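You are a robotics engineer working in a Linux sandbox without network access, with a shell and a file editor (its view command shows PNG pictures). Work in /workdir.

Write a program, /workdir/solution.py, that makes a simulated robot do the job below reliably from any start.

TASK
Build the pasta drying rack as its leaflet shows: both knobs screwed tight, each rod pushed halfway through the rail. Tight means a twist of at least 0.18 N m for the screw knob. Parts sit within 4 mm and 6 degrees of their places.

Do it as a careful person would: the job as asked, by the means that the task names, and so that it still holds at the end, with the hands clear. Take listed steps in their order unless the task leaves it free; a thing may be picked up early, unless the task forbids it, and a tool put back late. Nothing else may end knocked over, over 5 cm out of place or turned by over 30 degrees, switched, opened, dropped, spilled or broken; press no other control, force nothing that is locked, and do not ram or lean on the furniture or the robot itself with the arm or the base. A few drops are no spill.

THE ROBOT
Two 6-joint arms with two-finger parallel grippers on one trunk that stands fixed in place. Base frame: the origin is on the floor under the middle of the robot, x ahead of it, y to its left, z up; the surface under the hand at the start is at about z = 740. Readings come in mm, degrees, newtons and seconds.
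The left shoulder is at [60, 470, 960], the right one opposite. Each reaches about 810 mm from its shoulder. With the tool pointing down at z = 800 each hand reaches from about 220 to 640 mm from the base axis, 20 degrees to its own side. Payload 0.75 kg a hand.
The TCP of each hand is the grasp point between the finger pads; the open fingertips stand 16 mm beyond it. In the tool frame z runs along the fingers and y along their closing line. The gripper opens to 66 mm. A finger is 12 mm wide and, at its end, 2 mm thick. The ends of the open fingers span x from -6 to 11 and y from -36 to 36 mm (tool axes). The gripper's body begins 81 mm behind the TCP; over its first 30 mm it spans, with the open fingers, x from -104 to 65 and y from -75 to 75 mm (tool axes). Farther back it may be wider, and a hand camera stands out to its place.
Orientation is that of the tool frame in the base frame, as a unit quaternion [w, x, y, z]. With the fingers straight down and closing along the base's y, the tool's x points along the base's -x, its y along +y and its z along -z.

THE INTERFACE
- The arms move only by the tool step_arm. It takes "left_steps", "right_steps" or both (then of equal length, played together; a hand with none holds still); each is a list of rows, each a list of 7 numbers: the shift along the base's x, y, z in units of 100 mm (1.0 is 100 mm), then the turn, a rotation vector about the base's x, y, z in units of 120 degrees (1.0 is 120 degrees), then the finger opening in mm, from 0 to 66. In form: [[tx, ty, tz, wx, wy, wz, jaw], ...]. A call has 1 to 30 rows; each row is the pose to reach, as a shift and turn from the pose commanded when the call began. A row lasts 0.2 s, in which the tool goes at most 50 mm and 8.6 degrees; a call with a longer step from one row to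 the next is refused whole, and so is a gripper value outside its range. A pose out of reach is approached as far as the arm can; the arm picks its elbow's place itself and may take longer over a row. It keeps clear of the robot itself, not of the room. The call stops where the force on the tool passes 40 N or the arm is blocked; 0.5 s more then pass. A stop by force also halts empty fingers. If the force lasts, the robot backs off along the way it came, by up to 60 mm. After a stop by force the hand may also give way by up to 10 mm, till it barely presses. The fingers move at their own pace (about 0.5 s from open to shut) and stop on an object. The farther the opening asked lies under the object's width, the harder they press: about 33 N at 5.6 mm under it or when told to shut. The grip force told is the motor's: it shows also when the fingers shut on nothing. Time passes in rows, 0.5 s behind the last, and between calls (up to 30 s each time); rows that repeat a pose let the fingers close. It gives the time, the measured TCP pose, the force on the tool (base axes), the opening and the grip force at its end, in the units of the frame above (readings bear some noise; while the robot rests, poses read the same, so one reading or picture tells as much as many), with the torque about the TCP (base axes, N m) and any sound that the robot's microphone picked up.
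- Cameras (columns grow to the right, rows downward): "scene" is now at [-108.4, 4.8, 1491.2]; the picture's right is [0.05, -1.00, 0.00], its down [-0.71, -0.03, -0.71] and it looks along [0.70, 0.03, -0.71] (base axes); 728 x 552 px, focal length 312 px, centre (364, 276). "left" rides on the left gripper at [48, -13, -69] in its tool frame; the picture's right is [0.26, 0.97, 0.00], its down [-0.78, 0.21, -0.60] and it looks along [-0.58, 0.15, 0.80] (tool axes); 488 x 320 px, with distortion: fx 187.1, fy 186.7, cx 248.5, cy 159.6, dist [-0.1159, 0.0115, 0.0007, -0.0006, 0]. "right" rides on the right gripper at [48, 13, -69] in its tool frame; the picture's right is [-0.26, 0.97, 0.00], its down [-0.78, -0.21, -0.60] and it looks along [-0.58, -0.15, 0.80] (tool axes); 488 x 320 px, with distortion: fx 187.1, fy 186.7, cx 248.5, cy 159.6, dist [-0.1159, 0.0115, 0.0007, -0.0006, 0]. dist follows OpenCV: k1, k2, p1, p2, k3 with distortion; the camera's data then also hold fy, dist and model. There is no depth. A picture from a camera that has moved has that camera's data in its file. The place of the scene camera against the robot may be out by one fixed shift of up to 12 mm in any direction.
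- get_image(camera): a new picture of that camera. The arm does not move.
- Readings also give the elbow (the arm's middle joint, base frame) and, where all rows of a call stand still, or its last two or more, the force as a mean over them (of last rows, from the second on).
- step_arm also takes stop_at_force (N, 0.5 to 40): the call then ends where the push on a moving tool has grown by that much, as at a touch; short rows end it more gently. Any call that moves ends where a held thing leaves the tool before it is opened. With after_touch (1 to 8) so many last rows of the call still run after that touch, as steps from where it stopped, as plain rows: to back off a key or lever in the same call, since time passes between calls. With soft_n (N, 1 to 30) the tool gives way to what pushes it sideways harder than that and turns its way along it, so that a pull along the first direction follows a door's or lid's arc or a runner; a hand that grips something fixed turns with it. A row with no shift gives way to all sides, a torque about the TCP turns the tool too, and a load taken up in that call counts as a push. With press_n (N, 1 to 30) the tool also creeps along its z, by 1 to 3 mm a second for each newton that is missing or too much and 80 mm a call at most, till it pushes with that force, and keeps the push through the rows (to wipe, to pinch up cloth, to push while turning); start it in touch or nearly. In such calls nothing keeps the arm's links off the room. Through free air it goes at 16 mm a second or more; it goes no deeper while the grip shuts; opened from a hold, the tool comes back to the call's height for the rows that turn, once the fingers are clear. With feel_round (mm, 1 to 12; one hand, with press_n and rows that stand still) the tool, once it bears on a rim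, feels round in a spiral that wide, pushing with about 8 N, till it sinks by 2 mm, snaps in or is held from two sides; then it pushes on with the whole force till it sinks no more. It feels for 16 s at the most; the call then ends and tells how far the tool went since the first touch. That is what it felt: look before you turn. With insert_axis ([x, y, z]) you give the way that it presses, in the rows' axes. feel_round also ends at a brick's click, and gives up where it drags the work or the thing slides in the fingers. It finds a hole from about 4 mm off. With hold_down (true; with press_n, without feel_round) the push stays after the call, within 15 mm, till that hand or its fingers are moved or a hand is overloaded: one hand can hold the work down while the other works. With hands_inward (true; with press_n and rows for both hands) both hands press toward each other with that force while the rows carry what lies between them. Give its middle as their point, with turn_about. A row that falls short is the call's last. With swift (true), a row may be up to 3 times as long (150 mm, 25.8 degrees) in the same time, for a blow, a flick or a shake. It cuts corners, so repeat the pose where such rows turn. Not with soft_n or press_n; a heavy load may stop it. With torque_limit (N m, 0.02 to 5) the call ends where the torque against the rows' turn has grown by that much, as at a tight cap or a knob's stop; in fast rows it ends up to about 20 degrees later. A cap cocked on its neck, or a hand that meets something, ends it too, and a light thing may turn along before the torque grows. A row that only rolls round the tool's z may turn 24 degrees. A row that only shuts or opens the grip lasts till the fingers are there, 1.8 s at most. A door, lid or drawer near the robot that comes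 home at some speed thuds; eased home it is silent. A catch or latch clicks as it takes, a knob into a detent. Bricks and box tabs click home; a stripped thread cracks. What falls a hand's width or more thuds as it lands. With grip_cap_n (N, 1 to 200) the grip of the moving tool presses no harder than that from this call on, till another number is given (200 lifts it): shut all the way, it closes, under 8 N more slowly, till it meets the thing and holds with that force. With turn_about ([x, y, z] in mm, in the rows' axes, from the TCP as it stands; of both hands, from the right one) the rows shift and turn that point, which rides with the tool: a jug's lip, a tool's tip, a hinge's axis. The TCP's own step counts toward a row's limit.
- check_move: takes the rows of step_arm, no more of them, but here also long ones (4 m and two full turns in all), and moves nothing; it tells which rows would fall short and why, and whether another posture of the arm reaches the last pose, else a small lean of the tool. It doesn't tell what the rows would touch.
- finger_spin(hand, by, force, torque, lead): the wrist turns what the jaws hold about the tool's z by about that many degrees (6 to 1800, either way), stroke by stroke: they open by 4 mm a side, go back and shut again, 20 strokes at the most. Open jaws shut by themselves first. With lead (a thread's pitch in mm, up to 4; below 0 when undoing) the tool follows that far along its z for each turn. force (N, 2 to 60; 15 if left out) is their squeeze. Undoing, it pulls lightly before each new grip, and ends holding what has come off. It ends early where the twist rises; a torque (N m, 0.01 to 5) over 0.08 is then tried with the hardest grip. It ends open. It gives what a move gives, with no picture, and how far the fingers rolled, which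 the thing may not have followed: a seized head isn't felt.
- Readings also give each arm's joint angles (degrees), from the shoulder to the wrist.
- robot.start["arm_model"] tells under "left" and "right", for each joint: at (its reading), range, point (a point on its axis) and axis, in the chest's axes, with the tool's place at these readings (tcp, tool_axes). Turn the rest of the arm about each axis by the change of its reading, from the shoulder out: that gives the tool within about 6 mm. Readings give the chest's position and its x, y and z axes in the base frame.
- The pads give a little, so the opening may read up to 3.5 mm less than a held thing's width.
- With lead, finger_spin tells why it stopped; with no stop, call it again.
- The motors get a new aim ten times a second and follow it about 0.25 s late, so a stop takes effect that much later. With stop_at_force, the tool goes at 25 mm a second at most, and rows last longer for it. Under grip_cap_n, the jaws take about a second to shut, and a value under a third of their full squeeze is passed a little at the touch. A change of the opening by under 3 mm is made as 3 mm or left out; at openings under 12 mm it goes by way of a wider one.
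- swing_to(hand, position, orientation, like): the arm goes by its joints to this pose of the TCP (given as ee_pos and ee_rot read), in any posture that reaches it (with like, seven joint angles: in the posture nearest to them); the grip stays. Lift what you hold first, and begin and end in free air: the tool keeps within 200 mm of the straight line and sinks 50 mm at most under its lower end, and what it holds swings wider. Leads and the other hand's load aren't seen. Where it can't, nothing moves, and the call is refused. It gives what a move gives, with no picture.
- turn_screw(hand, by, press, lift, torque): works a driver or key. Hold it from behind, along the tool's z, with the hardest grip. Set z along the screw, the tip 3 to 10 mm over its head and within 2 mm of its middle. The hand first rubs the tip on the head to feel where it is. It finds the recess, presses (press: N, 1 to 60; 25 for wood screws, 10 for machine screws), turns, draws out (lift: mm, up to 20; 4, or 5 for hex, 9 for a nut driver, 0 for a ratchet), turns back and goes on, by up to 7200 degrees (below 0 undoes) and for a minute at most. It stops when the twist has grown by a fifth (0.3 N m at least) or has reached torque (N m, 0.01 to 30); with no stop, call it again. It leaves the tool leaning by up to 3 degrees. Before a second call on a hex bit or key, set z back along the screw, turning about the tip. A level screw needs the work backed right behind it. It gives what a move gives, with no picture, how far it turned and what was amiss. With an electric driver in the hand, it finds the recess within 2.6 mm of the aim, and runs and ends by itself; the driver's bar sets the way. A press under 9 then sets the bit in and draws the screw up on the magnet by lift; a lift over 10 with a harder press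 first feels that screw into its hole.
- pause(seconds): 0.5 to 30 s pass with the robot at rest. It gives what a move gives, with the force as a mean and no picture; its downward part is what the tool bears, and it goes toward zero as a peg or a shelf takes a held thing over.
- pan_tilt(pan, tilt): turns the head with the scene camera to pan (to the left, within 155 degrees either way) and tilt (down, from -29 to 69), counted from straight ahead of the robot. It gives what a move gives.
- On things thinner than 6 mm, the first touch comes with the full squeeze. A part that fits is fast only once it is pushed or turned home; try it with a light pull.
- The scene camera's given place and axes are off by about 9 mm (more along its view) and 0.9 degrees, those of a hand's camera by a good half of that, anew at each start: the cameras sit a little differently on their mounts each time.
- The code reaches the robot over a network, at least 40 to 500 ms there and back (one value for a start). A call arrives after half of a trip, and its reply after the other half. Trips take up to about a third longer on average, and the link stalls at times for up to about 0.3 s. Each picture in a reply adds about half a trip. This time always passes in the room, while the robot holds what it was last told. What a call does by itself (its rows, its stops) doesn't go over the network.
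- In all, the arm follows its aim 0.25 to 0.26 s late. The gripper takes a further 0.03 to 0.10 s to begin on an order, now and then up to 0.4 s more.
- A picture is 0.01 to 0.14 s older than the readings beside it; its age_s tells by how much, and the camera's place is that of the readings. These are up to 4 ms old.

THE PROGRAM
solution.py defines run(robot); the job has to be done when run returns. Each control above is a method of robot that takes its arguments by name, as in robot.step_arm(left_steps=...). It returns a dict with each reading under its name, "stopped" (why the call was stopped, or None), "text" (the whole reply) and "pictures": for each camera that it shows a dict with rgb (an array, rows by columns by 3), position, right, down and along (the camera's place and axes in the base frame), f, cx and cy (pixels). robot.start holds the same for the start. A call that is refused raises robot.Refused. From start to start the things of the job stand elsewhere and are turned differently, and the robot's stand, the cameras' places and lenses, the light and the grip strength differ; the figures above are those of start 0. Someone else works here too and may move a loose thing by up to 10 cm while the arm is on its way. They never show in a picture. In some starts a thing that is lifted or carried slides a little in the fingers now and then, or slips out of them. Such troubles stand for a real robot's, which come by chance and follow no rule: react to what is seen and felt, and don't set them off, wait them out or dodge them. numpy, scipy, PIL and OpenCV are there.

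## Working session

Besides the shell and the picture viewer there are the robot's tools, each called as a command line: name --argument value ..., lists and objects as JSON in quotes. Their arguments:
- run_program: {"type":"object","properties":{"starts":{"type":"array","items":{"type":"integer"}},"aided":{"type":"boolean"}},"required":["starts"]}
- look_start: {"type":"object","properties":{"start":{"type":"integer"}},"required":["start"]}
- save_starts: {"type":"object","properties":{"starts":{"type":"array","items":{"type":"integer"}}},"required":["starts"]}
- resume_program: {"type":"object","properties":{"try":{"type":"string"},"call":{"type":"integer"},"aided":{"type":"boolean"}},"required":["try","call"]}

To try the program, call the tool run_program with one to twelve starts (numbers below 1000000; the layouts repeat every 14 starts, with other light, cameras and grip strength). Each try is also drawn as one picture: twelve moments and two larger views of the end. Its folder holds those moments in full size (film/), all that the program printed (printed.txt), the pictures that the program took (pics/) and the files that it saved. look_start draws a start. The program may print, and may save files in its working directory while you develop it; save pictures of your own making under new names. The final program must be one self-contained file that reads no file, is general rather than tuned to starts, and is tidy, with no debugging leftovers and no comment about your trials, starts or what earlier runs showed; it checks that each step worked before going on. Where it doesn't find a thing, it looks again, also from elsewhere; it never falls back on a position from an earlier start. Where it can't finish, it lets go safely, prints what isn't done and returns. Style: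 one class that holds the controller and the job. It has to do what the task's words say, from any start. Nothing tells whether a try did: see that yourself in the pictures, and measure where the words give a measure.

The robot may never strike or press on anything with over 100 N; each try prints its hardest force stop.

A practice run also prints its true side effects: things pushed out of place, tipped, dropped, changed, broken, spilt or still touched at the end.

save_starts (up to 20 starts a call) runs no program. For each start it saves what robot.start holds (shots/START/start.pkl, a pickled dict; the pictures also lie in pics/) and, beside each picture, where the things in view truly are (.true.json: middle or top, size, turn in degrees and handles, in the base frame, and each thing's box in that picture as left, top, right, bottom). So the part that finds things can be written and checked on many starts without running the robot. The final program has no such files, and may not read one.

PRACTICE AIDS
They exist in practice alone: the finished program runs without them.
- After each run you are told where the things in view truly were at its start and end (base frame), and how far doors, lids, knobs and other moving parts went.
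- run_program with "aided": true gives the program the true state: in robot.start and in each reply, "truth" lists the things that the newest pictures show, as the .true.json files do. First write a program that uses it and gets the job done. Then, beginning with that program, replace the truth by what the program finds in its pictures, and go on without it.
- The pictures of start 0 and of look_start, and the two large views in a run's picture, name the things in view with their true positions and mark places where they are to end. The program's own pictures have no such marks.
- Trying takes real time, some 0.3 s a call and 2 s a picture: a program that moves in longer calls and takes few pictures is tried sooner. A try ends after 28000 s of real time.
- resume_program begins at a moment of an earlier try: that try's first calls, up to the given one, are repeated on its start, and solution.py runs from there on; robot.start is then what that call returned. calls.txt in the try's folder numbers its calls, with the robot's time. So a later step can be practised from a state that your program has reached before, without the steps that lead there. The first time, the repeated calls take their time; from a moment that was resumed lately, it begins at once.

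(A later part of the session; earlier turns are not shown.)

```bash
cd /workdir && cat src/f_hand.py src/z_run.py
```

```text
    # ------------------------------------------------------------ handling parts

    def access(self, hand, tools, opening, ignore=()):
        """How awkward it is to come to these tool poses, or to leave them, along the fingers."""
        return self.strain(hand, tools, opening, ignore) + self.strain(hand, tools @ pose(-BACK * Z), opening, ignore, 18)

    def choose(self, name, hands, hold, places, stand_off, place_costs=0.0):
        """The best hand, grip and place for taking a part to one of these places, or None."""
        options, tools = [], self.where(name) @ hold.grips
        for hand in hands:
            pick = 1 + tools[:, 2, 2] + self.access(hand, tools, hold.opening) + self.strain(hand, pose(50 * Z) @ tools, hold.opening)
            pick += self.rng.uniform(0, self.unrest, len(pick))
            good = np.argsort(pick)[:np.isfinite(pick).sum()]
            good = np.r_[good[:15], self.rng.permutation(good[15:])[:45]]
            ends = places[:, None] @ hold.grips[good]
            total = pick[good] + np.reshape(place_costs, (-1, 1))
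            total = (total + self.access(hand, ends, hold.opening, [name])
                     + self.strain(hand, pose(stand_off) @ ends, hold.opening, [name]))
            if np.isfinite(total).any():
                place, k = np.unravel_index(total.argmin(), total.shape)
                options.append(SimpleNamespace(cost=total.min(), name=name, hand=hand, hold=hold,
                                               grip=hold.grips[good[k]], place=place))
        return cheapest(options)

    def landmarks(self, name):
        """The parts that fix the camera's pose, and last the one that is looked for."""
        return [n for n in self.parts() if n != name and self.nodes[n].kind in ("base", "rail", "post")
                and self.nodes[n].parent not in HANDS] + [name]

    def sight(self, hand, name, slack):
        """Looks at a part that the hand is near, and which may have been shifted by about so much."""
        play = self.resting(self.where(name), slack, spin=slack * (3 if name.startswith("post") else 1))
        if not self.look(hand, self.landmarks(name), {name: play}).fits[name].seen:
            self.suspects.add(name)
            raise Setback(f"the {name} is not where it was")

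    def take(self, plan):
        """Closes the hand on a part, after two looks at it from near by; returns the grip made."""
        name, hand = plan.name, plan.hand

        def goal(back):
            T = self.where(name) @ plan.grip
            tips = carry(T, lattice((-6, 11), (-plan.hold.opening / 2, plan.hold.opening / 2), [16]))
            return pose(max(TABLE + 0.5 - tips[:, 2].min(), 0) * Z) @ T @ pose(-back * Z)

        self.jaw[hand] = OPEN
        hovers = np.array([goal(back) for back in (80, 60, 40)])
        self.travel(hand, self.reach(hand, hovers[(self.strain(hand, hovers, OPEN) + [0, 1, 2]).argmin()]))
        self.sight(hand, name, 3)
        self.jaw[hand] = plan.hold.opening
        self.glide(hand, goal(32), 20)
        self.sight(hand, name, 2)
        self.glide(hand, goal(16))
        self.settle(hand, goal(16), (1.2, 1.2, 4))
        if not self.glide(hand, goal(0), 6):
            raise Setback(f"the hand met something on its way to the {name}")
        self.settle(hand, goal(0), (1.5, 1.5, 2))
        if not self.pinch(hand, plan.hold):
            self.suspects.add(name)
            raise Setback(f"the hand missed the {name}")
        return plan.grip @ nudge(twist(inv(self.where(name) @ plan.grip) @ self.where(hand)) * [1, 0, 1, 0, 1, 0])

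    def pinch(self, hand, hold):
        self.width[hand] = hold.width
        self.set_jaw(hand, 0)
        return self.grips(hand) and self.opening[hand] < hold.width + 3

    def grips(self, hand):
        """Whether the fingers are still kept apart by the place that they were to pinch."""
        return self.opening[hand] > max(self.width[hand] - 5, 2.5)

    def grasp(self, plan):
        """Takes a part, which from now on goes with the hand."""
        self.add(plan.name, plan.hand, inv(self.take(plan)), np.zeros(6), self.nodes[plan.name].kind)
        slot = self.nodes[plan.name].slot
        self.P[slot, slot] = self.slip(plan.name, 1.5)

    def fetch(self, plan):
        """Takes a part and lifts it."""
        self.grasp(plan)
        self.glide(plan.hand, pose(15 * Z) @ self.where(plan.hand), 6)
        self.glide(plan.hand, pose(35 * Z) @ self.where(plan.hand), 15)
        self.check_grip(plan.name, [plan.hand])

    def slip(self, name, size):
        """Covariance of a part's slip between the pads."""
        A = adjoint(inv(self.nodes[name].T) @ pose(PAD))
        return A @ np.diag(np.square(np.array([1, 0.2, 1, 0.4, 1.5, 0.4]) * size)) @ A.T

    def check_grip(self, name, cameras):
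        """Sees how a part now sits in the fingers; returns the other parts that were seen, too."""
        node, seen, missed = self.nodes[name], set(), False
        if not self.grips(node.parent):
            raise Setback(f"the {name} has slipped out")
        for camera in cameras:
            view = self.look(camera, self.landmarks(name), {name: self.slip(name, 2.5)})
            if not view.fits[name].seen:
                view.fits.update(self.track(view, [name], {name: self.slip(name, 7)}))
            seen |= {n for n, fit in view.fits.items() if fit.seen}
            missed |= view.fits[name].wrong > 0.25
        if name not in seen and (missed or len(cameras) > 1):
            raise Setback(f"the {name} has shifted in the fingers")
        return seen

    def let_go(self, hand, opening):
        self.set_jaw(hand, opening)
        self.glide(hand, self.where(hand) @ pose(-20 * Z), 7)
        self.glide(hand, self.where(hand) @ pose((20 - BACK) * Z), 15)

    def set_down(self, name, places, costs):
        """Stands the held part at the best of these places on the table; tells whether the hand can get to one."""
        node = self.nodes[name]
        hand, tools = node.parent, pose(3 * Z) @ places @ inv(node.T)
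        opening = max(self.width[hand] + 20, 36)
        costs = costs + self.access(hand, tools, opening) + self.strain(hand, pose(42 * Z) @ tools, opening)
        if np.isinf(costs.min()):
            return False
        place = places[costs.argmin()]

        def goal(height):
            return pose(height * Z) @ place @ inv(node.T)

        self.travel(hand, self.reach(hand, goal(45)))
        self.look(hand, self.landmarks(name), {name: self.slip(name, 3)})
        self.glide(hand, goal(10))
        self.glide(hand, goal(-1.5), 4, push=-1.0 * Z)
        T = pose([*self.where(name)[:2, 3] - place[:2, 3], 0]) @ place
        self.add(name, None, T, self.resting(T, 2), node.kind)
        self.let_go(hand, opening)
        self.sight(hand, name, 1)
        return True

    def free_places(self, name, wish, lie):
        """Free places on the table for a part, and their costs, of which wish gives a share."""
        kind, room, n = self.nodes[name].kind, self.room([name]), 3000
        spots = self.rng.uniform([240, -450, TABLE], [620, 450, TABLE], (n, 3))
        yaws, spins = self.rng.uniform(-180, 180, (2, n, 1))
        places = pose(spots, yaws * Z) @ lie @ pose(turn=spins * SHAPES[kind].axis)
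        free = room(carry(places, SHAPES[kind].inside) @ [1, 1j, 0]).min(1)
        way = np.linalg.norm(spots - self.where(name)[:3, 3], axis=1)
        costs = wish(places) + 2 * np.maximum(1 - free / 90, 0) + way / 600 + 100 * (free < 25)
        best = np.argsort(costs)[:120]
        return places[best], costs[best]

    def relocate(self, name, wish):
        """Moves a part to a free spot of the table, if a hand can; wish gives a cost for each place."""
        shape = SHAPES[self.nodes[name].kind]
        for lie in shape.stands:
            places, costs = self.free_places(name, wish, lie)
            plan = cheapest(self.choose(name, HANDS, hold, places, 45 * Z, costs) for hold in shape.holds)
            if plan:
                self.fetch(plan)
                if not self.set_down(name, places, costs):
                    self.put_down(name)
                return True
        return False

    def bring_near(self, kind, hands, wish=lambda places: 0):
        """Moves a loose part of a kind to where these hands have it within good reach."""
        if not any(self.relocate(name, lambda places: self.within_reach(hands, places) + wish(places))
                   for name in sorted(self.loose(kind), key=lambda n: self.within_reach(hands, self.where(n)[None])[0])):
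            raise Setback(f"no {kind} is within reach")

    def put_down(self, name):
        """Puts a held part on the table, wherever the hand can."""
        hand, shape = self.nodes[name].parent, SHAPES[self.nodes[name].kind]
        if not any(self.set_down(name, *self.free_places(name, lambda places: self.within_reach([hand], places), lie))
                   for lie in shape.stands + shape.lies):
            raise Setback(f"there is no place for the {name}")

    @staticmethod
    def within_reach(hands, places):
        """A cost for places, by how far they lie from the best ground of all these hands.

        A part that lies on its side is best turned with its top toward the arm.
        """
        return np.max([((np.linalg.norm(way, axis=1) - 450) / 90)**2 + 3 * (places[:, :2, 2] * unit(way)).sum(1)
                       for hand in hands for way in [places[:, :2, 3] - SHOULDER[hand][:2]]], 0)

    def drag(self, end, centres, directions):
        """Drags the base through these poses by one socket; tells whether a hand can do that."""
        hold, rack, options = SHAPES["base"].holds[0], ["base 1"] + self.mounted(), []
        track = pose(np.c_[centres.real, centres.imag, np.full(len(centres), TABLE)],
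                     np.outer(np.angle(directions, deg=True), Z))
        grips = pose(end * SOCKET_X * X) @ hold.grips
        for hand in HANDS:
            tools = self.where("base 1") @ grips
            cost = (1 + tools[:, 2, 2] + self.access(hand, tools, hold.opening) + self.access(hand, track[-1] @ grips, hold.opening, rack)
                    + 2 * self.strain(hand, track[:, None] @ grips, hold.opening, rack).max(0))
            cost[np.abs(np.diff(self.reach(hand, track[:, None] @ grips), axis=0)).max((0, 2), initial=0) > 40] = np.inf
            options.append(SimpleNamespace(cost=cost.min(), name="base 1", hand=hand, hold=hold, grip=grips[cost.argmin()]))
        plan = cheapest(options)
        if plan.cost == np.inf:
            return False
        hand, grip = plan.hand, self.take(plan)
        path = self.reach(hand, track @ grip)
        self.drive(hand, path[~np.isnan(path[:, 0])], 12, push=0 * Z)
        d = twist(self.where(hand) @ inv(grip))
        T = pose([d[0], d[1], TABLE], d[5] * Z)
        self.add("base 1", None, T, self.resting(T, 5), "base")
        self.let_go(hand, hold.opening)
        self.look("scene", self.landmarks("base 1"))
        self.sight(hand, "base 1", 1)
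        return True

    def move_base(self):
        """Drags the base a stroke nearer to where both arms can work, or moves a knob out of its way."""
        rack, knobs = ["base 1"] + self.mounted(), self.loose("knob")
        plans, bold = self.drag_plans(rack), self.drag_plans(rack + knobs)
        if bold[0][0] + 3 < plans[0][0]:
            swept = np.concatenate([np.ravel(z + u * np.linspace(-110, 110, 6)[:, None]) for _, z, u in bold[0][1]]
                                   + [[complex(*self.where("base 1")[:2, 3])]])

            def distance(places):
                return np.abs(places[:, 0, 3, None] + 1j * places[:, 1, 3, None] - swept).min(1)

            name = min(knobs, key=lambda n: distance(self.where(n)[None])[0])
            if self.relocate(name, lambda places: np.minimum(*(self.within_reach([h], places) for h in HANDS))
                             + np.maximum(140 - distance(places), 0) / 10):
                return
        for _, strokes in plans[:60]:
            if not strokes:
                break
            if self.drag(*strokes[0]):
                return
        self.bench = self.where("base 1")

    # ------------------------------------------------------------ the job

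    def withdraw(self, hand):
        """Gets a hand out of whatever it was at, puts down what it holds, and takes it home."""
        self.regain(hand)
        held = [n for n in self.parts() if self.nodes[n].parent == hand]
        seat = self.seats.get(held[0]) if held else None
        if seat and seat.entered is not None and self.left(held[0]) < max(seat.depth - 25, 8):
            self.suspects.update(held)
            self.release(held[0])
        elif held and self.grips(hand):
            self.set_jaw(hand, 0)
            if seat and np.linalg.norm(self.offset(held[0])[:3]) < seat.depth + 20:
                self.back_out(held[0])
            self.put_down(held[0])
        elif self.clearance(hand, self.q[hand], self.obstacles(hand)) < 25 or self.jaw[hand] == 0:
            self.forget(held)
            self.let_go(hand, min(self.opening[hand] + 14, OPEN) if self.jaw[hand] == 0 else self.jaw[hand])
        self.jaw[hand] = OPEN
        self.go_home(hand)

    def recover(self):
        for hand in sorted(HANDS, key=lambda h: self.jaw[h] == 0):
            self.withdraw(hand)
        self.scan()

    def verify(self):
        """Looks the finished rack over from both sides."""
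        for name in self.mounted("rod"):
            slot = self.nodes[name].slot
            self.P[slot.start, slot.start] += 9
        views = self.inspect(self.parts())
        self.suspects = {n for n in self.mounted() if not any(view.fits[n].seen for view in views) or self.scatter(n)[1] > 1.5}
        log("   verify", {n: np.r_[self.offset(n), self.scatter(n)].round(1).tolist() for n in self.mounted()}, self.suspects)
        self.prune(views)

    def next_step(self):
        """What there is to do next, by the leaflet's order; None when the rack is built."""
        if "base 1" in self.parts() and np.any(np.array(gap(self.bench, self.where("base 1"))) > [25, 8]):
            return self.move_base
        for name in self.mounted():
            if name.startswith("knob") and name not in self.tight:
                return lambda: self.tighten(name)
            if self.shortfall(name) > 2.5:
                return lambda: self.reseat(name)
        for kind, step in (("post", self.set_post), ("rail", self.set_rail), ("knob", self.set_knob), ("rod", self.set_rod)):
            if len(self.mounted(kind)) < SHAPES[kind].count:
                return step if self.loose(kind) and "base 1" in self.parts() else self.scan
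        return None

    def unfinished(self):
        missing = [f"{shape.count - len(self.mounted(kind))} {kind}(s) not mounted" for kind, shape in SHAPES.items()
                   if kind != "base" and len(self.mounted(kind)) < shape.count]
        return (missing + [f"{n} not tight" for n in self.mounted("knob") if n not in self.tight]
                + [f"{n} out of place" for n in self.mounted() if self.shortfall(n) > 2.5])

    def run(self):
        self.wake_up()
        self.work(self.scan)

    def work(self, step):
        setbacks = 0
        while setbacks < 16 and self.reply["time"] < PATIENCE:
            try:
                mounted = len(self.mounted())
                step()
                self.unrest *= len(self.mounted()) <= mounted
                checked, step = step == self.verify, self.next_step()
                if step is None and checked:
                    break
                step = step or self.verify
            except Exception as trouble:
                log("SETBACK", trouble, "" if isinstance(trouble, (Setback, self.robot.Refused)) else _tb.format_exc())
                print("Setback:", trouble)
                step, setbacks, self.unrest = self.recover, setbacks + 1, self.unrest + 0.7
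        for hand in HANDS:
            try:
                self.withdraw(hand)
            except Exception as trouble:
                print("Setback:", trouble)
        print("Not done: " + ", ".join(self.unfinished()) if self.unfinished() else "The rack is built.")


def run(robot):
    PastaRack(robot).run()
```

```bash
cd /workdir && cat src/c_move.py src/e_base.py
```

```text
    # ------------------------------------------------------------ moving

    def reach(self, hand, T):
        """The readings at which the tool truly has the pose(s) T; NaN where it can't."""
        stand = self.nodes[hand + " stand"].T @ pose(-SHOULDER[hand])
        true = joint_angles(hand, inv(stand) @ T @ inv(self.nodes[hand].T))
        q = 2 * true - self.true_angles(hand, np.nan_to_num(true))
        within = ((q > JOINT_RANGE[:, 0]) & (q < JOINT_RANGE[:, 1])).all(-1, keepdims=True)
        return np.where(within, q, np.nan)

    def load(self, hand):
        """Balls that cover what a hand holds, in its tool frame."""
        for name in self.parts():
            node = self.nodes[name]
            if node.parent == hand:
                balls = SHAPES[node.kind].balls
                return np.c_[carry(node.T, balls[:, :3]), balls[:, 3]]
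        return None

    def arm(self, hand, q=None):
        return self.balls(hand, q, load=self.load(hand)).reshape(-1, 4)

    def obstacles(self, hand, ignore=()):
        names = [n for n in self.parts() if n not in ignore and not (hand and self.nodes[n].parent == hand)]
        return self.boxes(names) + [box for n, box in self.fixtures.items() if n not in ignore]

    def clearance(self, hand, q, boxes, other=None, opening=None, load=None):
        """The free space round an arm at joint angles q.

        The fingers alone may come down to the table, and the hand keeps off the arm's pedestal and the axis over it.
        """
        balls = self.balls(hand, q, opening, load)[..., 5:, :]
        centres, radii = balls[..., :3], balls[..., 3]
        free = centres[..., 2] - TABLE - np.where(radii >= 20, 14, -8)
        free[..., 8:] = np.minimum(free[..., 8:], np.linalg.norm(centres[..., 8:, :2] - SHOULDER[hand][:2], axis=-1) - PEDESTAL)
        for T, half in boxes:
            outside = np.abs((centres - T[:3, 3]) @ T[:3, :3]) - half
            free = np.minimum(free, np.linalg.norm(np.maximum(outside, 0), axis=-1))
        if other is not None:
            squared = (centres**2).sum(-1)[..., None] - 2 * centres @ other[:, :3].T + (other[:, :3]**2).sum(-1)
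            free = np.minimum(free, (np.sqrt(np.abs(squared)) - other[:, 3]).min(-1) - 12)
        return np.min([(free - radii).min(-1)] + [60 * self.effort(q - barred) - 15 for barred in self.barred[hand]], 0)

    def strain(self, hand, poses, opening, ignore=(), room=6):
        """How awkward these tool poses are, given the room wanted round them; infinite where they can't be taken."""
        q = self.reach(hand, poses)
        cost, ok = np.full(poses.shape[:-2], np.inf), ~np.isnan(q[..., 0])
        q = q[ok]
        if len(q):
            boxes = self.obstacles(hand, ignore)
            free = np.concatenate([self.clearance(hand, some, boxes, None, opening)
                                   for some in np.array_split(q, len(q) // 500 + 1)])
            limit = np.minimum(q - JOINT_RANGE[:, 0], JOINT_RANGE[:, 1] - q)
            cost[ok] = np.where(free < -1, np.inf, (np.maximum(1 - limit / [20, 10, 35, 20, 25, 20], 0)**2).sum(1) * 4
                                + (q[:, 3] / 90)**2 + np.maximum(room - free, 0) / 6)
        return cost

    @staticmethod
    def effort(dq):
        """Roughly the seconds that a change of the joint angles takes."""
        return np.linalg.norm(dq * [1, 1, 0.8, 0.9, 0.9, 0.9], axis=-1) / 35

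    def route(self, hand, goal, margin=21):
        """A path of joint angles to the goal that keeps clear of everything, or None."""
        ends = np.array([self.q[hand], goal])
        scene = (self.obstacles(hand), self.arm(OTHER[hand]), self.jaw[hand] or None, self.load(hand))
        at_ends = self.clearance(hand, ends, *scene) - 4

        def free(q):
            need = (at_ends + 25 * self.effort(q[:, None] - ends)).min(1)
            return self.clearance(hand, q, *scene) >= np.minimum(need, margin)

        def leg(a, b):
            return np.linspace(stops[a], stops[b], int(self.effort(stops[b] - stops[a]) / 0.07) + 2)[1:]

        size, lift = self.rng.uniform(0.25, 1.3, (250, 1))**2, self.rng.uniform(0, 1.3, (250, 6)) * [0, -35, -12, 0, 0, 0]
        stops = ends[0] + self.rng.uniform(-0.3, 1.3, (250, 1)).clip(0, 1) * (goal - ends[0])
        stops = np.clip(stops + size * (lift + self.rng.normal(size=(250, 6)) * [16, 10, 16, 14, 18, 25]), *JOINT_RANGE.T)
        stops = np.vstack([ends, stops[free(stops)]])
        effort = self.effort(stops[:, None] - stops)
        cost, cleared = effort + 0.1, set()
        for _ in range(400):
            before, legs, b = dijkstra(cost, indices=0, return_predecessors=True)[1], [], 1
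            while before[b] >= 0:
                legs, b = [(before[b], b)] + legs, before[b]
            for a, b in set(legs) - cleared:
                if free(leg(a, b)[::4]).all() and free(leg(a, b)).all():
                    cleared.add((a, b))
                else:
                    # Legs that are much like a blocked one are tried later.
                    cost += 0.4 * np.exp(-np.add.outer(effort[a], effort[b]))
                    cost[a, b] = np.inf
            if legs and cleared.issuperset(legs):
                return np.vstack([leg(a, b) for a, b in legs])
        return self.route(hand, goal, 8) if margin > 8 else None

    def lag(self, hand, q, heading):
        """How far the soft joints rest from their aim, having last moved in these directions."""
        load = loads(hand, q)
        return (SAG * load - (2 * heading - 1) * (FRICTION + LOAD_FRICTION * np.abs(load))
                + self.trim[hand][heading, np.arange(6)])

    def send(self, hand, poses, **options):
        """Plays commanded poses as rows; tells whether they all ran."""
        while len(poses):
            start = self.aim[hand]
            turns = Rotation.from_matrix(poses[:30, :3, :3] @ start[:3, :3].T).as_rotvec() / DEG
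            n = np.r_[np.linalg.norm(turns, axis=1) > 160, True].argmax()
            rows = np.c_[(poses[:n, :3, 3] - start[:3, 3]) / 100, turns[:n] / 120, np.full(n, self.jaw[hand])]
            self.read(self.robot.step_arm(**{hand + "_steps": rows.tolist()}, **options))
            self.aim[hand], poses = poses[n - 1], poses[n:]
            if self.halted:
                self.bumped = self.reply["stopped"]
                self.regain(hand)
                return False
        return True

    def regain(self, hand):
        """Makes the commanded pose known again after the robot has changed it by itself."""
        q = self.q[hand] - self.lag(hand, self.q[hand], self.heading[hand])
        try:
            self.swing(hand, q)
        except self.robot.Refused:
            self.aim[hand] = tool_pose(hand, self.q[hand])

    def drive(self, hand, path, pace=44.0, push=None):
        """Follows joint angles at a pace (mm a row), aiming ahead of the joints' friction.

        A move in touch with something is given a push: the force that the tool is to exert.
        """
        heading, passed, aims = self.heading[hand], self.q[hand], []
        for q in path:
            turned = np.abs(q - passed) > [0.06, 0.12, 0.15, 0.2, 0.2, 0.2]
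            heading, passed = np.where(turned, q > passed, heading), np.where(turned, q, passed)
            aims.append(q - self.lag(hand, q, heading))
            if push is not None:
                F = links(hand, q)
                torque = np.r_[push, DEG * np.cross(F[6, :3, 3], push)] @ joint_twists(hand, F)
                aims[-1] += torque / DEG / 1000 / STIFFNESS
        self.heading[hand] = heading
        aims, wanted = tool_pose(hand, np.array(aims)), tool_pose(hand, np.vstack([self.q[hand], path]))
        rows, last, mark = [], self.aim[hand], 0
        for k, aim in enumerate(aims):
            if k + 1 < len(aims):
                distance, angle = gap(last, aims[k + 1])
                if distance < 46 and angle < 8 and gap(wanted[mark], wanted[k + 2])[0] < pace:
                    continue
            d = twist(inv(last) @ aim)
            n = int(max(np.linalg.norm(d[:3]) / 46, np.linalg.norm(d[3:]) / 8)) + 1
            rows += list(last @ nudge(np.outer(np.arange(1, n + 1) / n, d)))
            last, mark = aim, k + 1
        if not self.send(hand, np.array(rows + [last])):
            return False
        if push is None:
            self.trim[hand][heading, np.arange(6)] += 0.4 * np.clip(self.q[hand] - path[-1], -1, 1)
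        return True

    def journey(self, hand, goal):
        """Goes to joint angles by a free path, if there is one. Postures that the arm can't pass are barred."""
        for _ in range(3):
            path = self.route(hand, goal)
            if path is None or self.drive(hand, path):
                return path is not None
            self.barred[hand].append(path[min(self.effort(path - self.q[hand]).argmin() + 4, len(path) - 1)])
            if self.bumped:
                raise Setback(f"the {hand} arm was stopped on its way")
        return False

    def travel(self, hand, goal):
        """Goes to joint angles by a free path, sending the other arm home if it is in the way."""
        if np.isnan(goal[0]):
            raise Setback(f"the {hand} arm does not reach")
        crowded = self.clearance(hand, goal, [], self.arm(OTHER[hand]) + [0, 0, 0, 50]) < self.clearance(hand, goal, []).clip(None, 0)
        if crowded or not self.journey(hand, goal):
            self.go_home(OTHER[hand])
            if not self.journey(hand, goal):
                raise Setback(f"the {hand} arm found no free way")

    def go_home(self, hand):
        if np.abs(self.q[hand] - HOME).max() > 4 and not self.journey(hand, HOME):
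            raise Setback(f"the {hand} arm found no free way home")

    def glide(self, hand, goal, pace=10.0, push=None):
        """Moves the tool in a straight line to a true pose."""
        start = self.where(hand)
        d = twist(inv(start) @ goal)
        n = int(max(np.linalg.norm(d[:3]) / min(pace, 10), np.linalg.norm(d[3:]) / 2)) + 1
        path = self.reach(hand, start @ nudge(np.outer(np.arange(1, n + 1) / n, d)))
        path = path[~np.isnan(path[:, 0])]
        return len(path) > 0 and self.drive(hand, path, pace, push)

    def settle(self, hand, goal, within=(1.0, 1.0, 2.0), tries=4):
        """Corrects the tool's pose till it is so near the goal along the base's axes."""
        for _ in range(tries):
            T = self.where(hand)
            if (np.abs(goal[:3, 3] - T[:3, 3]) < within).all() and gap(T, goal)[1] < 0.8:
                return
            self.glide(hand, goal)

    def set_jaw(self, hand, opening, force=200):
        self.jaw[hand] = opening
        self.send(hand, np.array([self.aim[hand]]), grip_cap_n=force)

    def roll(self, hand, angle, step=23.5, **options):
        """Rolls the tool about its z, by any angle; returns the twist that it then exerts, and why it stopped."""
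        n, axis = int(np.ceil(abs(angle) / step)), self.aim[hand][:3, 2]
        rows = np.c_[np.zeros((n, 3)), np.outer(np.arange(1, n + 1) / n, angle * axis / 120), np.full(n, self.jaw[hand])]
        self.read(self.robot.step_arm(**{hand + "_steps": rows.tolist()}, **options))
        self.aim[hand] = self.aim[hand] @ about(Z, angle)
        self.heading[hand][5] = angle * joint_signs(hand)[5] > 0
        result = -axis @ self.reply[hand + "_wrist_torque"], self.reply["stopped"]
        if self.halted:
            self.regain(hand)
        return result

    def viewpoints(self, hand, points, distance, elevation, margin, claimed=None):
        """Views of points from random free postures; each one tells which of the points it shows."""
        n, mount = 8000, self.nodes[hand + " camera"].T
        centres = (self.rng.choice(points, n) + points.mean(0)) / 2
        R = (about(Z, self.rng.uniform(-180, 180, n)) @ about(Y, 90 + self.rng.uniform(*elevation, n))
             @ about(Z, self.rng.uniform(-180, 180, n)))
        sight = about(Y, -self.rng.uniform(8, 28, n))[:, :3, 2] * self.rng.uniform(*distance, (n, 1))
        q = self.reach(hand, pose(centres) @ R @ pose(-sight - mount[:3, 3]))
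        q = q[~np.isnan(q[:, 0])][:1000]
        q = q[self.clearance(hand, q, self.obstacles(hand), self.arm(OTHER[hand], claimed), OPEN) > margin][:150]
        boxes, other = self.boxes(self.parts()), self.balls(OTHER[hand])
        views = [SimpleNamespace(q=angles, effort=self.effort(angles - self.q[hand]), lens=self.lens[hand], T=T,
                                 balls=np.vstack([balls, other]))
                 for angles, T, balls in zip(q, self.true_links(hand, q)[:, 6] @ mount, self.balls(hand, q, OPEN))]
        for view in views:
            view.shows = in_picture(view.lens, carry(inv(view.T), points), 20) & ~hidden(points, view.T[:3, 3], boxes, view.balls)
        return views

    def visit(self, hand, views, worth):
        """Goes to the best of these views that there is a way to, and returns it."""
        self.jaw[hand] = OPEN
        return next((view for view in sorted(views, key=worth, reverse=True)[:3] if self.journey(hand, view.q)), None)

    # ------------------------------------------------------------ making room for the work

    def room(self, ignore):
        """A function that tells how far places on the table (x + iy) are from anything on it."""
        cells = lattice(np.arange(100, 900, 4), np.arange(-500, 600, 4), [TABLE + 5])
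        taken = np.zeros(len(cells), bool)
        for T, half in self.obstacles(None, ignore):
            local = np.abs((cells - T[:3, 3]) @ T[:3, :3])
            taken |= (local < half + 2 + 200 * (np.abs(T[2, :3]) > 0.9)).all(1)
        field = 4 * cv2.distanceTransform((~taken).reshape(275, 200).astype(np.uint8), cv2.DIST_L2, 5)
        return lambda z: field[np.clip((z.imag + 502) // 4, 0, 274).astype(int),
                               np.clip((z.real - 98) // 4, 0, 199).astype(int)]

    def drag_plans(self, ignore):
        """Ways to drag the base to where both arms can work, the best first.

        A stroke moves one socket; the base follows like a trailer. Each plan is a cost and a list
        of strokes, and each stroke is the socket and the poses (centre, direction) it leads through.
        """
        room, T = self.room(ignore), self.where("base 1")
        posts = np.array([complex(*self.where(n)[:2, 3]) for n in self.loose("post")])
        discs = np.array([-100, -50, 0, 50, 100, 145 + 45j, 145 - 45j, -145 + 45j, -145 - 45j])
        radii = np.array([58] * 5 + [12] * 4)
        ends = np.repeat([-1, 1], 16)[:, None]
        pull = np.tile(np.exp(2j * np.pi * (np.arange(16) + 1e-4) / 16), 2)[:, None]
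        bend = ends * pull.imag / (SOCKET_X + TRAIL)
        spin = np.exp(1j * bend * np.arange(20, 221, 20))
        shift = (pull.real / (1j * bend) + ends * TRAIL) * (spin - 1)

        def space(z, u):
            return (room(z[..., None] + u[..., None] * discs) - radii).min(-1)

        def unfit(z, u):
            skew = np.angle(-u * u, deg=True) / 2 - BENCH_SKEW
            return (((z - BENCH).real / 20)**2 + ((z - BENCH).imag / 25)**2 + (skew / 7)**2
                    + (np.maximum(35 - space(z, u), 0) / 15)**2)

        z, u = np.array([complex(*T[:2, 3])]), np.array([complex(*T[:2, 0])])
        cost, trails, plans = np.zeros(1), [[]], [(unfit(z, u)[0], [])]
        for _ in range(6):
            zs, us = z[:, None, None] + u[:, None, None] * shift, u[:, None, None] * spin
            free = space(zs, us) > np.minimum(space(z, u) - 3, 14)[:, None, None]
            sockets = np.concatenate([zs[..., :1] * 0 + (z[:, None, None] + u[:, None, None] * ends * SOCKET_X),
                                      zs + us * ends * SOCKET_X], -1)
            roomy = (np.abs(sockets[..., None] - posts) > 90).all(-1)
            near = [np.cumprod(roomy & (np.abs(sockets - complex(*SHOULDER[h][:2])) < 700), -1) for h in HANDS]
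            options = np.argwhere(np.cumprod(free, -1) * np.maximum(*near)[..., 1:])
            i, j, k = options.T
            spent = cost[i] + 2 + (k + 1) * (0.05 + 0.15 * np.maximum(-ends * pull.real, 0)[j, 0])
            z, u = zs[i, j, k], us[i, j, k]
            total = spent + unfit(z, u)
            order = np.argsort(total)
            cell = z.real // 16 + 100 * (z.imag // 16) + 1e4 * (np.angle(u * u, deg=True) // 14)
            first = np.sort(np.unique(cell[order], return_index=True)[1])
            keep = order[np.r_[first[:300], self.rng.permutation(first[300:])[:900]].astype(int)]
            trails = [trails[a] + [(ends[b, 0], zs[a, b, :c + 1].copy(), us[a, b, :c + 1].copy())]
                      for a, b, c in options[keep]]
            plans += zip(total[keep], trails[:60])
            z, u, cost = z[keep], u[keep], spent[keep]
            if not len(keep) or cost.min() + 2 > min(plan[0] for plan in plans):
                break
        return sorted(plans, key=lambda plan: plan[0])
```

```bash
cd /workdir && cat src/d_job.py; cat dev/harness.py
```

```text
    # ------------------------------------------------------------ getting to know the scene

    def wake_up(self):
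        """Lifts both hands and takes them out of the head camera's way."""
        for hand in HANDS:
            self.aim[hand] = tool_pose(hand, self.q[hand])
            rise = np.linspace(0, max(1, 1080 - self.aim[hand][2, 3]), 5)[1:]
            self.send(hand, pose(np.outer(rise, Z)) @ self.aim[hand])
        for hand in HANDS:
            self.swing(hand, HOME)
        self.read(self.robot.pan_tilt(pan=4, tilt=50))

    def swing(self, hand, q):
        """Goes by the joints to a posture; afterwards the commanded pose is known exactly."""
        T = tool_pose(hand, q)
        *xyz, w = Rotation.from_matrix(T[:3, :3]).as_quat().tolist()
        self.read(self.robot.swing_to(hand=hand, position=T[:3, 3].tolist(), orientation=[w, *xyz],
                                      like=np.insert(q, 2, 0).tolist()))
        self.aim[hand] = tool_pose(hand, self.q[hand]) if self.reply["stopped"] else T

    def missing(self, kind):
        return [n for n in (f"{kind} {k + 1}" for k in range(SHAPES[kind].count)) if n not in self.parts()]

    def enter(self, kind, views, way=0):
        """Searches pictures, the last one the newest, for missing parts of a kind that lie in one of its ways."""
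        missing, lies = self.missing(kind), SHAPES[kind].lies[way:]
        for name, T in zip(missing, self.search(kind, views, len(missing), lies[0]) if missing and lies else []):
            if kind == "base" and name in self.nodes:
                T = min(T @ turns(Z, 2), key=lambda option: gap(option, self.nodes[name].T)[1])
            level = 0.5 if kind == "rod" else 0.05
            fit = self.fit(views[-1], kind, T, self.resting(T, 3, level) + self.leeway(views[-1], T), self.surroundings())
            clear = fit.share > 0.6 and fit.matched >= 20
            self.add(name, None, T, self.resting(T, 20 if clear else 5, level), kind)
            if clear:
                self.fuse(name, "shot", inv(views[-1].T) @ fit.about, fit.information, fit.gradient)
                self.refresh(views[-1])

    def forget(self, names):
        """Gives up what is known of parts, and of what is mounted on them, unless that is the base."""
        for name in names:
            self.forget([n for n in self.mounted() if self.nodes[n].parent == name != "base 1"])
            self.nodes[name].kind = None
            self.tight.discard(name)

    def find(self, views, way):
        """Searches for missing parts of all kinds, till no more turn up."""
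        known = self.parts()
        for kind in SHAPES:
            self.align(views)
            self.enter(kind, views, way)
            self.forget([n for n in self.loose("rod") if self.buried(n)])
            self.place_rest()
        if self.parts() != known:
            self.find(views, way)

    def buried(self, name):
        """Whether a rod is thought to lie inside a thicker part, and so is only a side of that."""
        points = carry(self.where(name), SHAPES["rod"].inside)
        return any((np.abs(carry(inv(T), points)) < half).all(1).mean() > 0.3
                   for T, half in self.boxes(self.loose("rail") + self.loose("post"), 4))

    def orient(self, name, views):
        """Turns a post that lies on the table end for end if the pictures show its stud at the other end."""
        T, boxes = self.where(name), self.surroundings(name)[0]

        def contrast(T):
            values = []
            for view in views:
                across = np.outer(np.arange(-9, 10, 1.5), unit(np.cross(T[:3, 2], T[:3, 3] - view.T[:3, 3])))
                points = carry(T, lattice([0], [0], (160, 168, 176)))[:, None] + across
                local = carry(inv(view.T), points)
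                if in_picture(view.lens, local).all() and not hidden(points, view.T[:3, 3], boxes, view.balls).any():
                    values.append(np.median(sample(view.image, project(view.lens, local)).mean(-1).std(1)))
            return np.mean(values or 0.06)

        flipped = T @ pose(POST_HEIGHT * Z, 180 * X)
        if T[2, 2] < 0.5 and contrast(flipped) > contrast(T):
            self.add(name, None, flipped, self.resting(flipped, 2), "post")

    def fence(self):
        """Shuts off the room beside and behind the parts, where the wall and the leaflets stand."""
        points = np.vstack([[[500, 480, 0]]] + [carry(self.where(n), SHAPES[self.nodes[n].kind].inside) for n in self.parts()])
        self.fixtures["wall"] = (pose((400, points[:, 1].max() + 290, 1200)), np.array([900, 200, 500]))
        for y in (-500, 500):
            far = points[points[:, 1] * y > -25000, 0].max(initial=600)
            self.fixtures[f"back {y}"] = (pose((far + 255, y, TABLE)), np.array([200, 500, 290]))

    def place_rest(self):
        """Enters the rest that rods lie on, as wide as it may be on either side of them."""
        rods = np.array([T for n in self.loose("rod") for T in [self.where(n)] if T[2, 3] > TABLE + 12])
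        if len(rods):
            yaw = np.angle(((rods[:, 0, 0] + 1j * rods[:, 1, 0])**2).sum(), deg=True) / 2
            T = pose([*rods[:, :2, 3].mean(0), TABLE], yaw * Z)
            across = carry(inv(T), rods[:, :3, 3])[:, 1]
            T, half = T @ pose((across.max() + across.min()) / 2 * Y), max(200 - np.ptp(across) / 2, 110)
            self.fixtures["rest"] = (T, np.array([76, half, 2]))
            for s in (-1, 1):
                self.fixtures[f"rest, comb {s}"] = (T @ pose(70 * s * X), np.array([7, half, 18]))

    def note_clutter(self, views):
        """Enters boxes round whatever else these pictures show on the table."""
        self.fixtures = {n: box for n, box in self.fixtures.items() if not n.startswith("clutter")}
        xs, ys = np.arange(240, 800, 5), np.arange(-650, 550, 5)
        cells, shown, bare = lattice(xs, ys, [TABLE + 8]), 0, 0
        for view in views:
            local = carry(inv(view.T), cells)
            shows = in_picture(view.lens, local) & ~hidden(cells, view.T[:3, 3], self.boxes(self.parts(), 4), view.balls)
            colours = sample(view.image, project(view.lens, local).reshape(len(ys), -1, 2)).reshape(-1, 3)
            shown, bare = shown + shows, bare + (shows & looks_like(BARE, colours))
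        taken = (bare < 0.4 * shown) & (shown > 2) & (self.room([])(cells @ [1, 1j, 0]) > 25)
        blobs = cv2.findContours(taken.reshape(len(ys), -1).astype(np.uint8), cv2.RETR_EXTERNAL, cv2.CHAIN_APPROX_NONE)[0]
        for k, blob in enumerate(blobs):
            if len(blob) > 3:
                centre, size, yaw = cv2.minAreaRect(blob * 5)
                self.fixtures[f"clutter {k}"] = (pose((xs[0] + centre[0], ys[0] + centre[1], TABLE), yaw * Z),
                                                 np.r_[np.array(size) / 2 + 6, 45])

    def tour(self, hand, points, distance, stops, ceiling=0):
        """Looks at points and at the base from postures that differ much, which also calibrates the arm.

        The arm stays above a ceiling, under which things may stand that aren't known yet.
        """
        base = [carry(self.where(n), SHAPES["base"].inside) + 15 * Z for n in self.parts("base")]
        views, count, weights = [], len(points), np.ones(len(points))

        def worth(view):
            novelty = min(self.effort(view.q - np.array(self.visited[hand][-6:])).min(), 2.5)
            return (np.average(view.shows[:count], weights=weights) + 0.02 * view.shows[count:].sum()
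                    + 0.2 * novelty - 0.03 * view.effort)

        self.go_home(OTHER[hand])
        self.fixtures["unknown"] = (pose((600, 0, TABLE)), np.array([400, 1000, ceiling]))
        try:
            for _ in range(stops):
                view = self.visit(hand, self.viewpoints(hand, np.vstack([points] + base), distance, (40, 90), 35), worth)
                if view:
                    weights[view.shows[:count]] *= 0.3
                    self.visited[hand].append(view.q)
                    views.append(self.look(hand))
                    self.enter("base", views[-1:])
            self.go_home(hand)
        finally:
            del self.fixtures["unknown"]
        return views

    def overview(self):
        """Pictures of the whole table from above whatever may stand on it."""
        views = []
        for hand in HANDS:
            self.look(hand, [])
            table = lattice(np.arange(300, 780, 75), SIDE[hand] * np.arange(-30, 500, 75), [TABLE + 40])
            views += self.tour(hand, table, (360, 500), 3, 250)
        return views + [self.look("scene")]

    def inspect(self, names):
        """Pictures of these parts from near by."""
        views = []
        for hand in HANDS:
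            mine = [n for n in names if self.where(n)[1, 3] * SIDE[hand] > 0 or self.nodes[n].parent or n == "base 1"]
            if mine:
                points = np.vstack([carry(self.where(n), SHAPES[self.nodes[n].kind].inside[::3]) + 25 * Z for n in mine])
                views += self.tour(hand, points, (200, 320), min(len(mine) + 1, 3), 190 * bool(self.missing("post")))
        return views

    def prune(self, views):
        """Forgets the parts that these pictures show not to be where they are thought to be."""
        self.align(views)
        for name in self.parts():
            fits = [view.fits[name] for view in views if name in view.fits]
            share, wrong = self.tally(fits)
            if name in self.mounted():
                gone = self.parts("base") and (name in self.suspects or wrong > 0.05) and not self.probe(name, views)
            else:
                gone = sum(fit.shown for fit in fits) > 60 and (wrong > 0.12 or share < 0.55)
            if gone:
                self.forget([name])
        for view in views:
            view.fits = {n: fit for n, fit in view.fits.items() if n in self.parts()}
        self.suspects.clear()

    def probe(self, name, views):
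        """Searches for a mounted part all along the way into its seat; tells whether it may be there."""
        seat, kind, around = self.seats[name], self.nodes[name].kind, self.surroundings(name)
        lefts = np.arange(-seat.depth if kind == "rod" else -6, seat.depth, 6)
        sigma = np.r_[1.5 + 2 * np.abs(seat.way), 1, 1, 1]
        places = seat.T @ pose(np.outer(-lefts, seat.way))
        fits = [[self.fit(view, kind, T, np.diag(sigma**2), around) for view in views] for T in self.where(seat.host) @ places]
        best = max(range(len(fits)), key=lambda k: sum(fit.score for fit in fits[k]))
        share, wrong = self.tally(fits[best])
        if share > 0.6 and gap(places[best], self.nodes[name].T)[0] > 5:
            self.add(name, seat.host, places[best], sigma, kind)
            self.inspect([name])
        return share > 0.6 or wrong < 0.12

    def scan(self):
        """Looks over the table with all cameras, forgets parts that are gone and finds missing ones."""
        self.forget(self.suspects.intersection(self.loose()))
        for attempt in range(4):
            self.fence()
            for hand in HANDS:
                self.go_home(hand)
            if attempt == (0 if self.unrest > 2 else 2):
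                self.uncalibrate()
                self.forget(self.loose())
            view = self.look("scene", self.parts("base"))
            self.forget([n for n, fit in view.fits.items() if not fit.seen or fit.share < 0.6])
            self.enter("base", [view])
            views = self.overview()
            self.prune(views)
            anchored = {view.camera for view in views for n, fit in view.fits.items() if n == "base 1" and fit.seen}
            if not anchored.issuperset(HANDS):
                continue
            views = [view for view in views if view.base is not None and np.trace(view.doubt[3:, 3:]) < 2.5**2]
            known = self.parts()
            for way in range(3):
                self.find(views, way)
            self.fence()
            self.align(views)
            self.note_clutter(views)
            views += self.inspect([n for n in self.parts() if n not in known])
            self.prune(views)
            for name in set(self.loose("post")) - set(known):
                self.orient(name, views)
            if not any(self.missing(kind) for kind in SHAPES):
                return

# ================= dev harness
import pickle as _pk, time as _time, base64 as _b64, traceback as _tb, copy as _copy
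np.set_printoptions(suppress=True,linewidth=250,precision=1)
_REAL=6000
_LOG=open('log.txt','w')
def log(*a):
    print(*a,file=_LOG); _LOG.flush()
class _Robot:
    def __init__(s,r): s.r=r; s.n=_CALL0; s.start=r.start; s.Refused=r.Refused; s.truth=None; s.said=set(); s.t0=_time.time()
    def __getattr__(s,k):
        f=getattr(s.r,k)
        def g(**kw):
            if _time.time()-s.t0>_REAL or _time.process_time()>500 or s.n-_CALL0>1500: raise KeyboardInterrupt('dev time guard')
            s.n+=1; r=f(**kw)
            if k=='get_image': s.pic=r['pictures'][kw['camera']]; s.truth=r.get('truth')
            else:
                odd=[l for l in r['text'].split('\n') if not l.startswith(('time','left_','right_','chest','head','left joints','right joints'))]
                new=[l for l in odd if l not in s.said or 'so far' not in l]; s.said|=set(odd)
                if new: log(f'   #{s.n} {k} TEXT',new)
            return r
        return g
_SKIP=('robot','photos','moves')
class Dev(PastaRack):
    def state(s): return _pk.dumps({k:({a:b for a,b in v.items() if a not in('pictures','truth')} if k=='reply' else v) for k,v in s.__dict__.items() if k not in _SKIP})
    def mark(s,tag):
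        log(f'== CHECKPOINT {tag} call {s.robot.n} t={s.reply["time"]}'); open(f'ck_{s.robot.n}.pkl','wb').write(s.state())
    def photo(s,camera):
        st=s.state(); v=super().photo(camera); v.camera=camera; v.n=s.robot.n
        pic=dict(s.robot.pic); pic['rgb']=cv2.imencode('.png',pic['rgb'])[1]
        _pk.dump(dict(camera=camera,state=st,pic=pic,truth=s.robot.truth),open(f'ph_{v.n:03d}.pkl','wb')); return v
    def track(s,view,names,play):
        before={n:s.where(n) for n in names}; T0=view.T
        r=super().track(view,names,play); _pk.dump((view.T,view.balls,r),open(f'fit_{view.n:03d}.pkl','wb'))
        log(f' #{view.n} look {view.camera} dcam',twist(inv(T0)@view.T),' '.join(f"{n.replace(' ','')}:{x.matched}/{x.shown}{'w%d'%(100*x.wrong) if x.wrong>.05 else ''}{('M' if x.moved else '') if x.seen else '!'}"+(f"({gap(before[n],s.where(n))[0]:.1f}mm,{gap(before[n],s.where(n))[1]:.1f}d)" if gap(before[n],s.where(n))[0]>.9 or gap(before[n],s.where(n))[1]>.9 and n[0]!='k' else '') for n,x in r.items() if x.shown and (x.seen or x.shown>14)))
        return r
    def drive(s,hand,path,*a,**k):
        q0=s.q[hand]; t0=s.reply['time']; r=super().drive(hand,path,*a,**k); q=s.q[hand]
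        e=s.where(hand)[:3,3]-s.true_links(hand,path[-1])[6,:3,3]
        s.moves.append((hand,q0,path[-1],q,joint_angles(hand,s.aim[hand]),s.heading[hand].copy(),k.get('push',a[1] if len(a)>1 else None) is None,np.r_[s.reply[hand+'_wrist_force'],s.reply[hand+'_wrist_torque']]))
        log(f' #{s.robot.n} drive {hand} t={s.reply["time"]} ({s.reply["time"]-t0:.1f}) at',s.where(hand)[:3,3],'err',e,'dq',q-path[-1],'F',s.reply[hand+'_wrist_force'],'w',s.opening[hand],'' if r else 'STOPPED')
        return r
    def search(s,kind,views,count,lies):
        t=_time.time(); r=super().search(kind,views,count,lies); log(f' search {kind} {len(r)}/{count} in {_time.time()-t:.1f}s',*[twist(T)[[0,1,2,5]] for T in r]); return r
def _wrap(name):
    f=getattr(PastaRack,name)
    def g(s,*a,**k):
        s.mark(name+' '+' '.join(x for x in a if isinstance(x,str))); return f(s,*a,**k)
    setattr(Dev,name,g)
for _n in _MARKS:
    if hasattr(PastaRack,_n): _wrap(_n)
def run(robot):
    t=_time.time(); r=_Robot(robot)
    if _STATE:
        d=Dev.__new__(Dev); d.__dict__.update(_pk.loads(_b64.b64decode(_STATE))); d.robot=r
    else: d=Dev(r)
    d.moves=[]
    try: _main(d)
    except BaseException: log(_tb.format_exc()); print(_tb.format_exc()[-600:])
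    d.mark('end'); _pk.dump(d.moves,open('moves.pkl','wb'))
    for n in d.parts(): log(n,twist(d.where(n)))
    print('real',round(_time.time()-t),'cpu',round(_time.process_time()))
```

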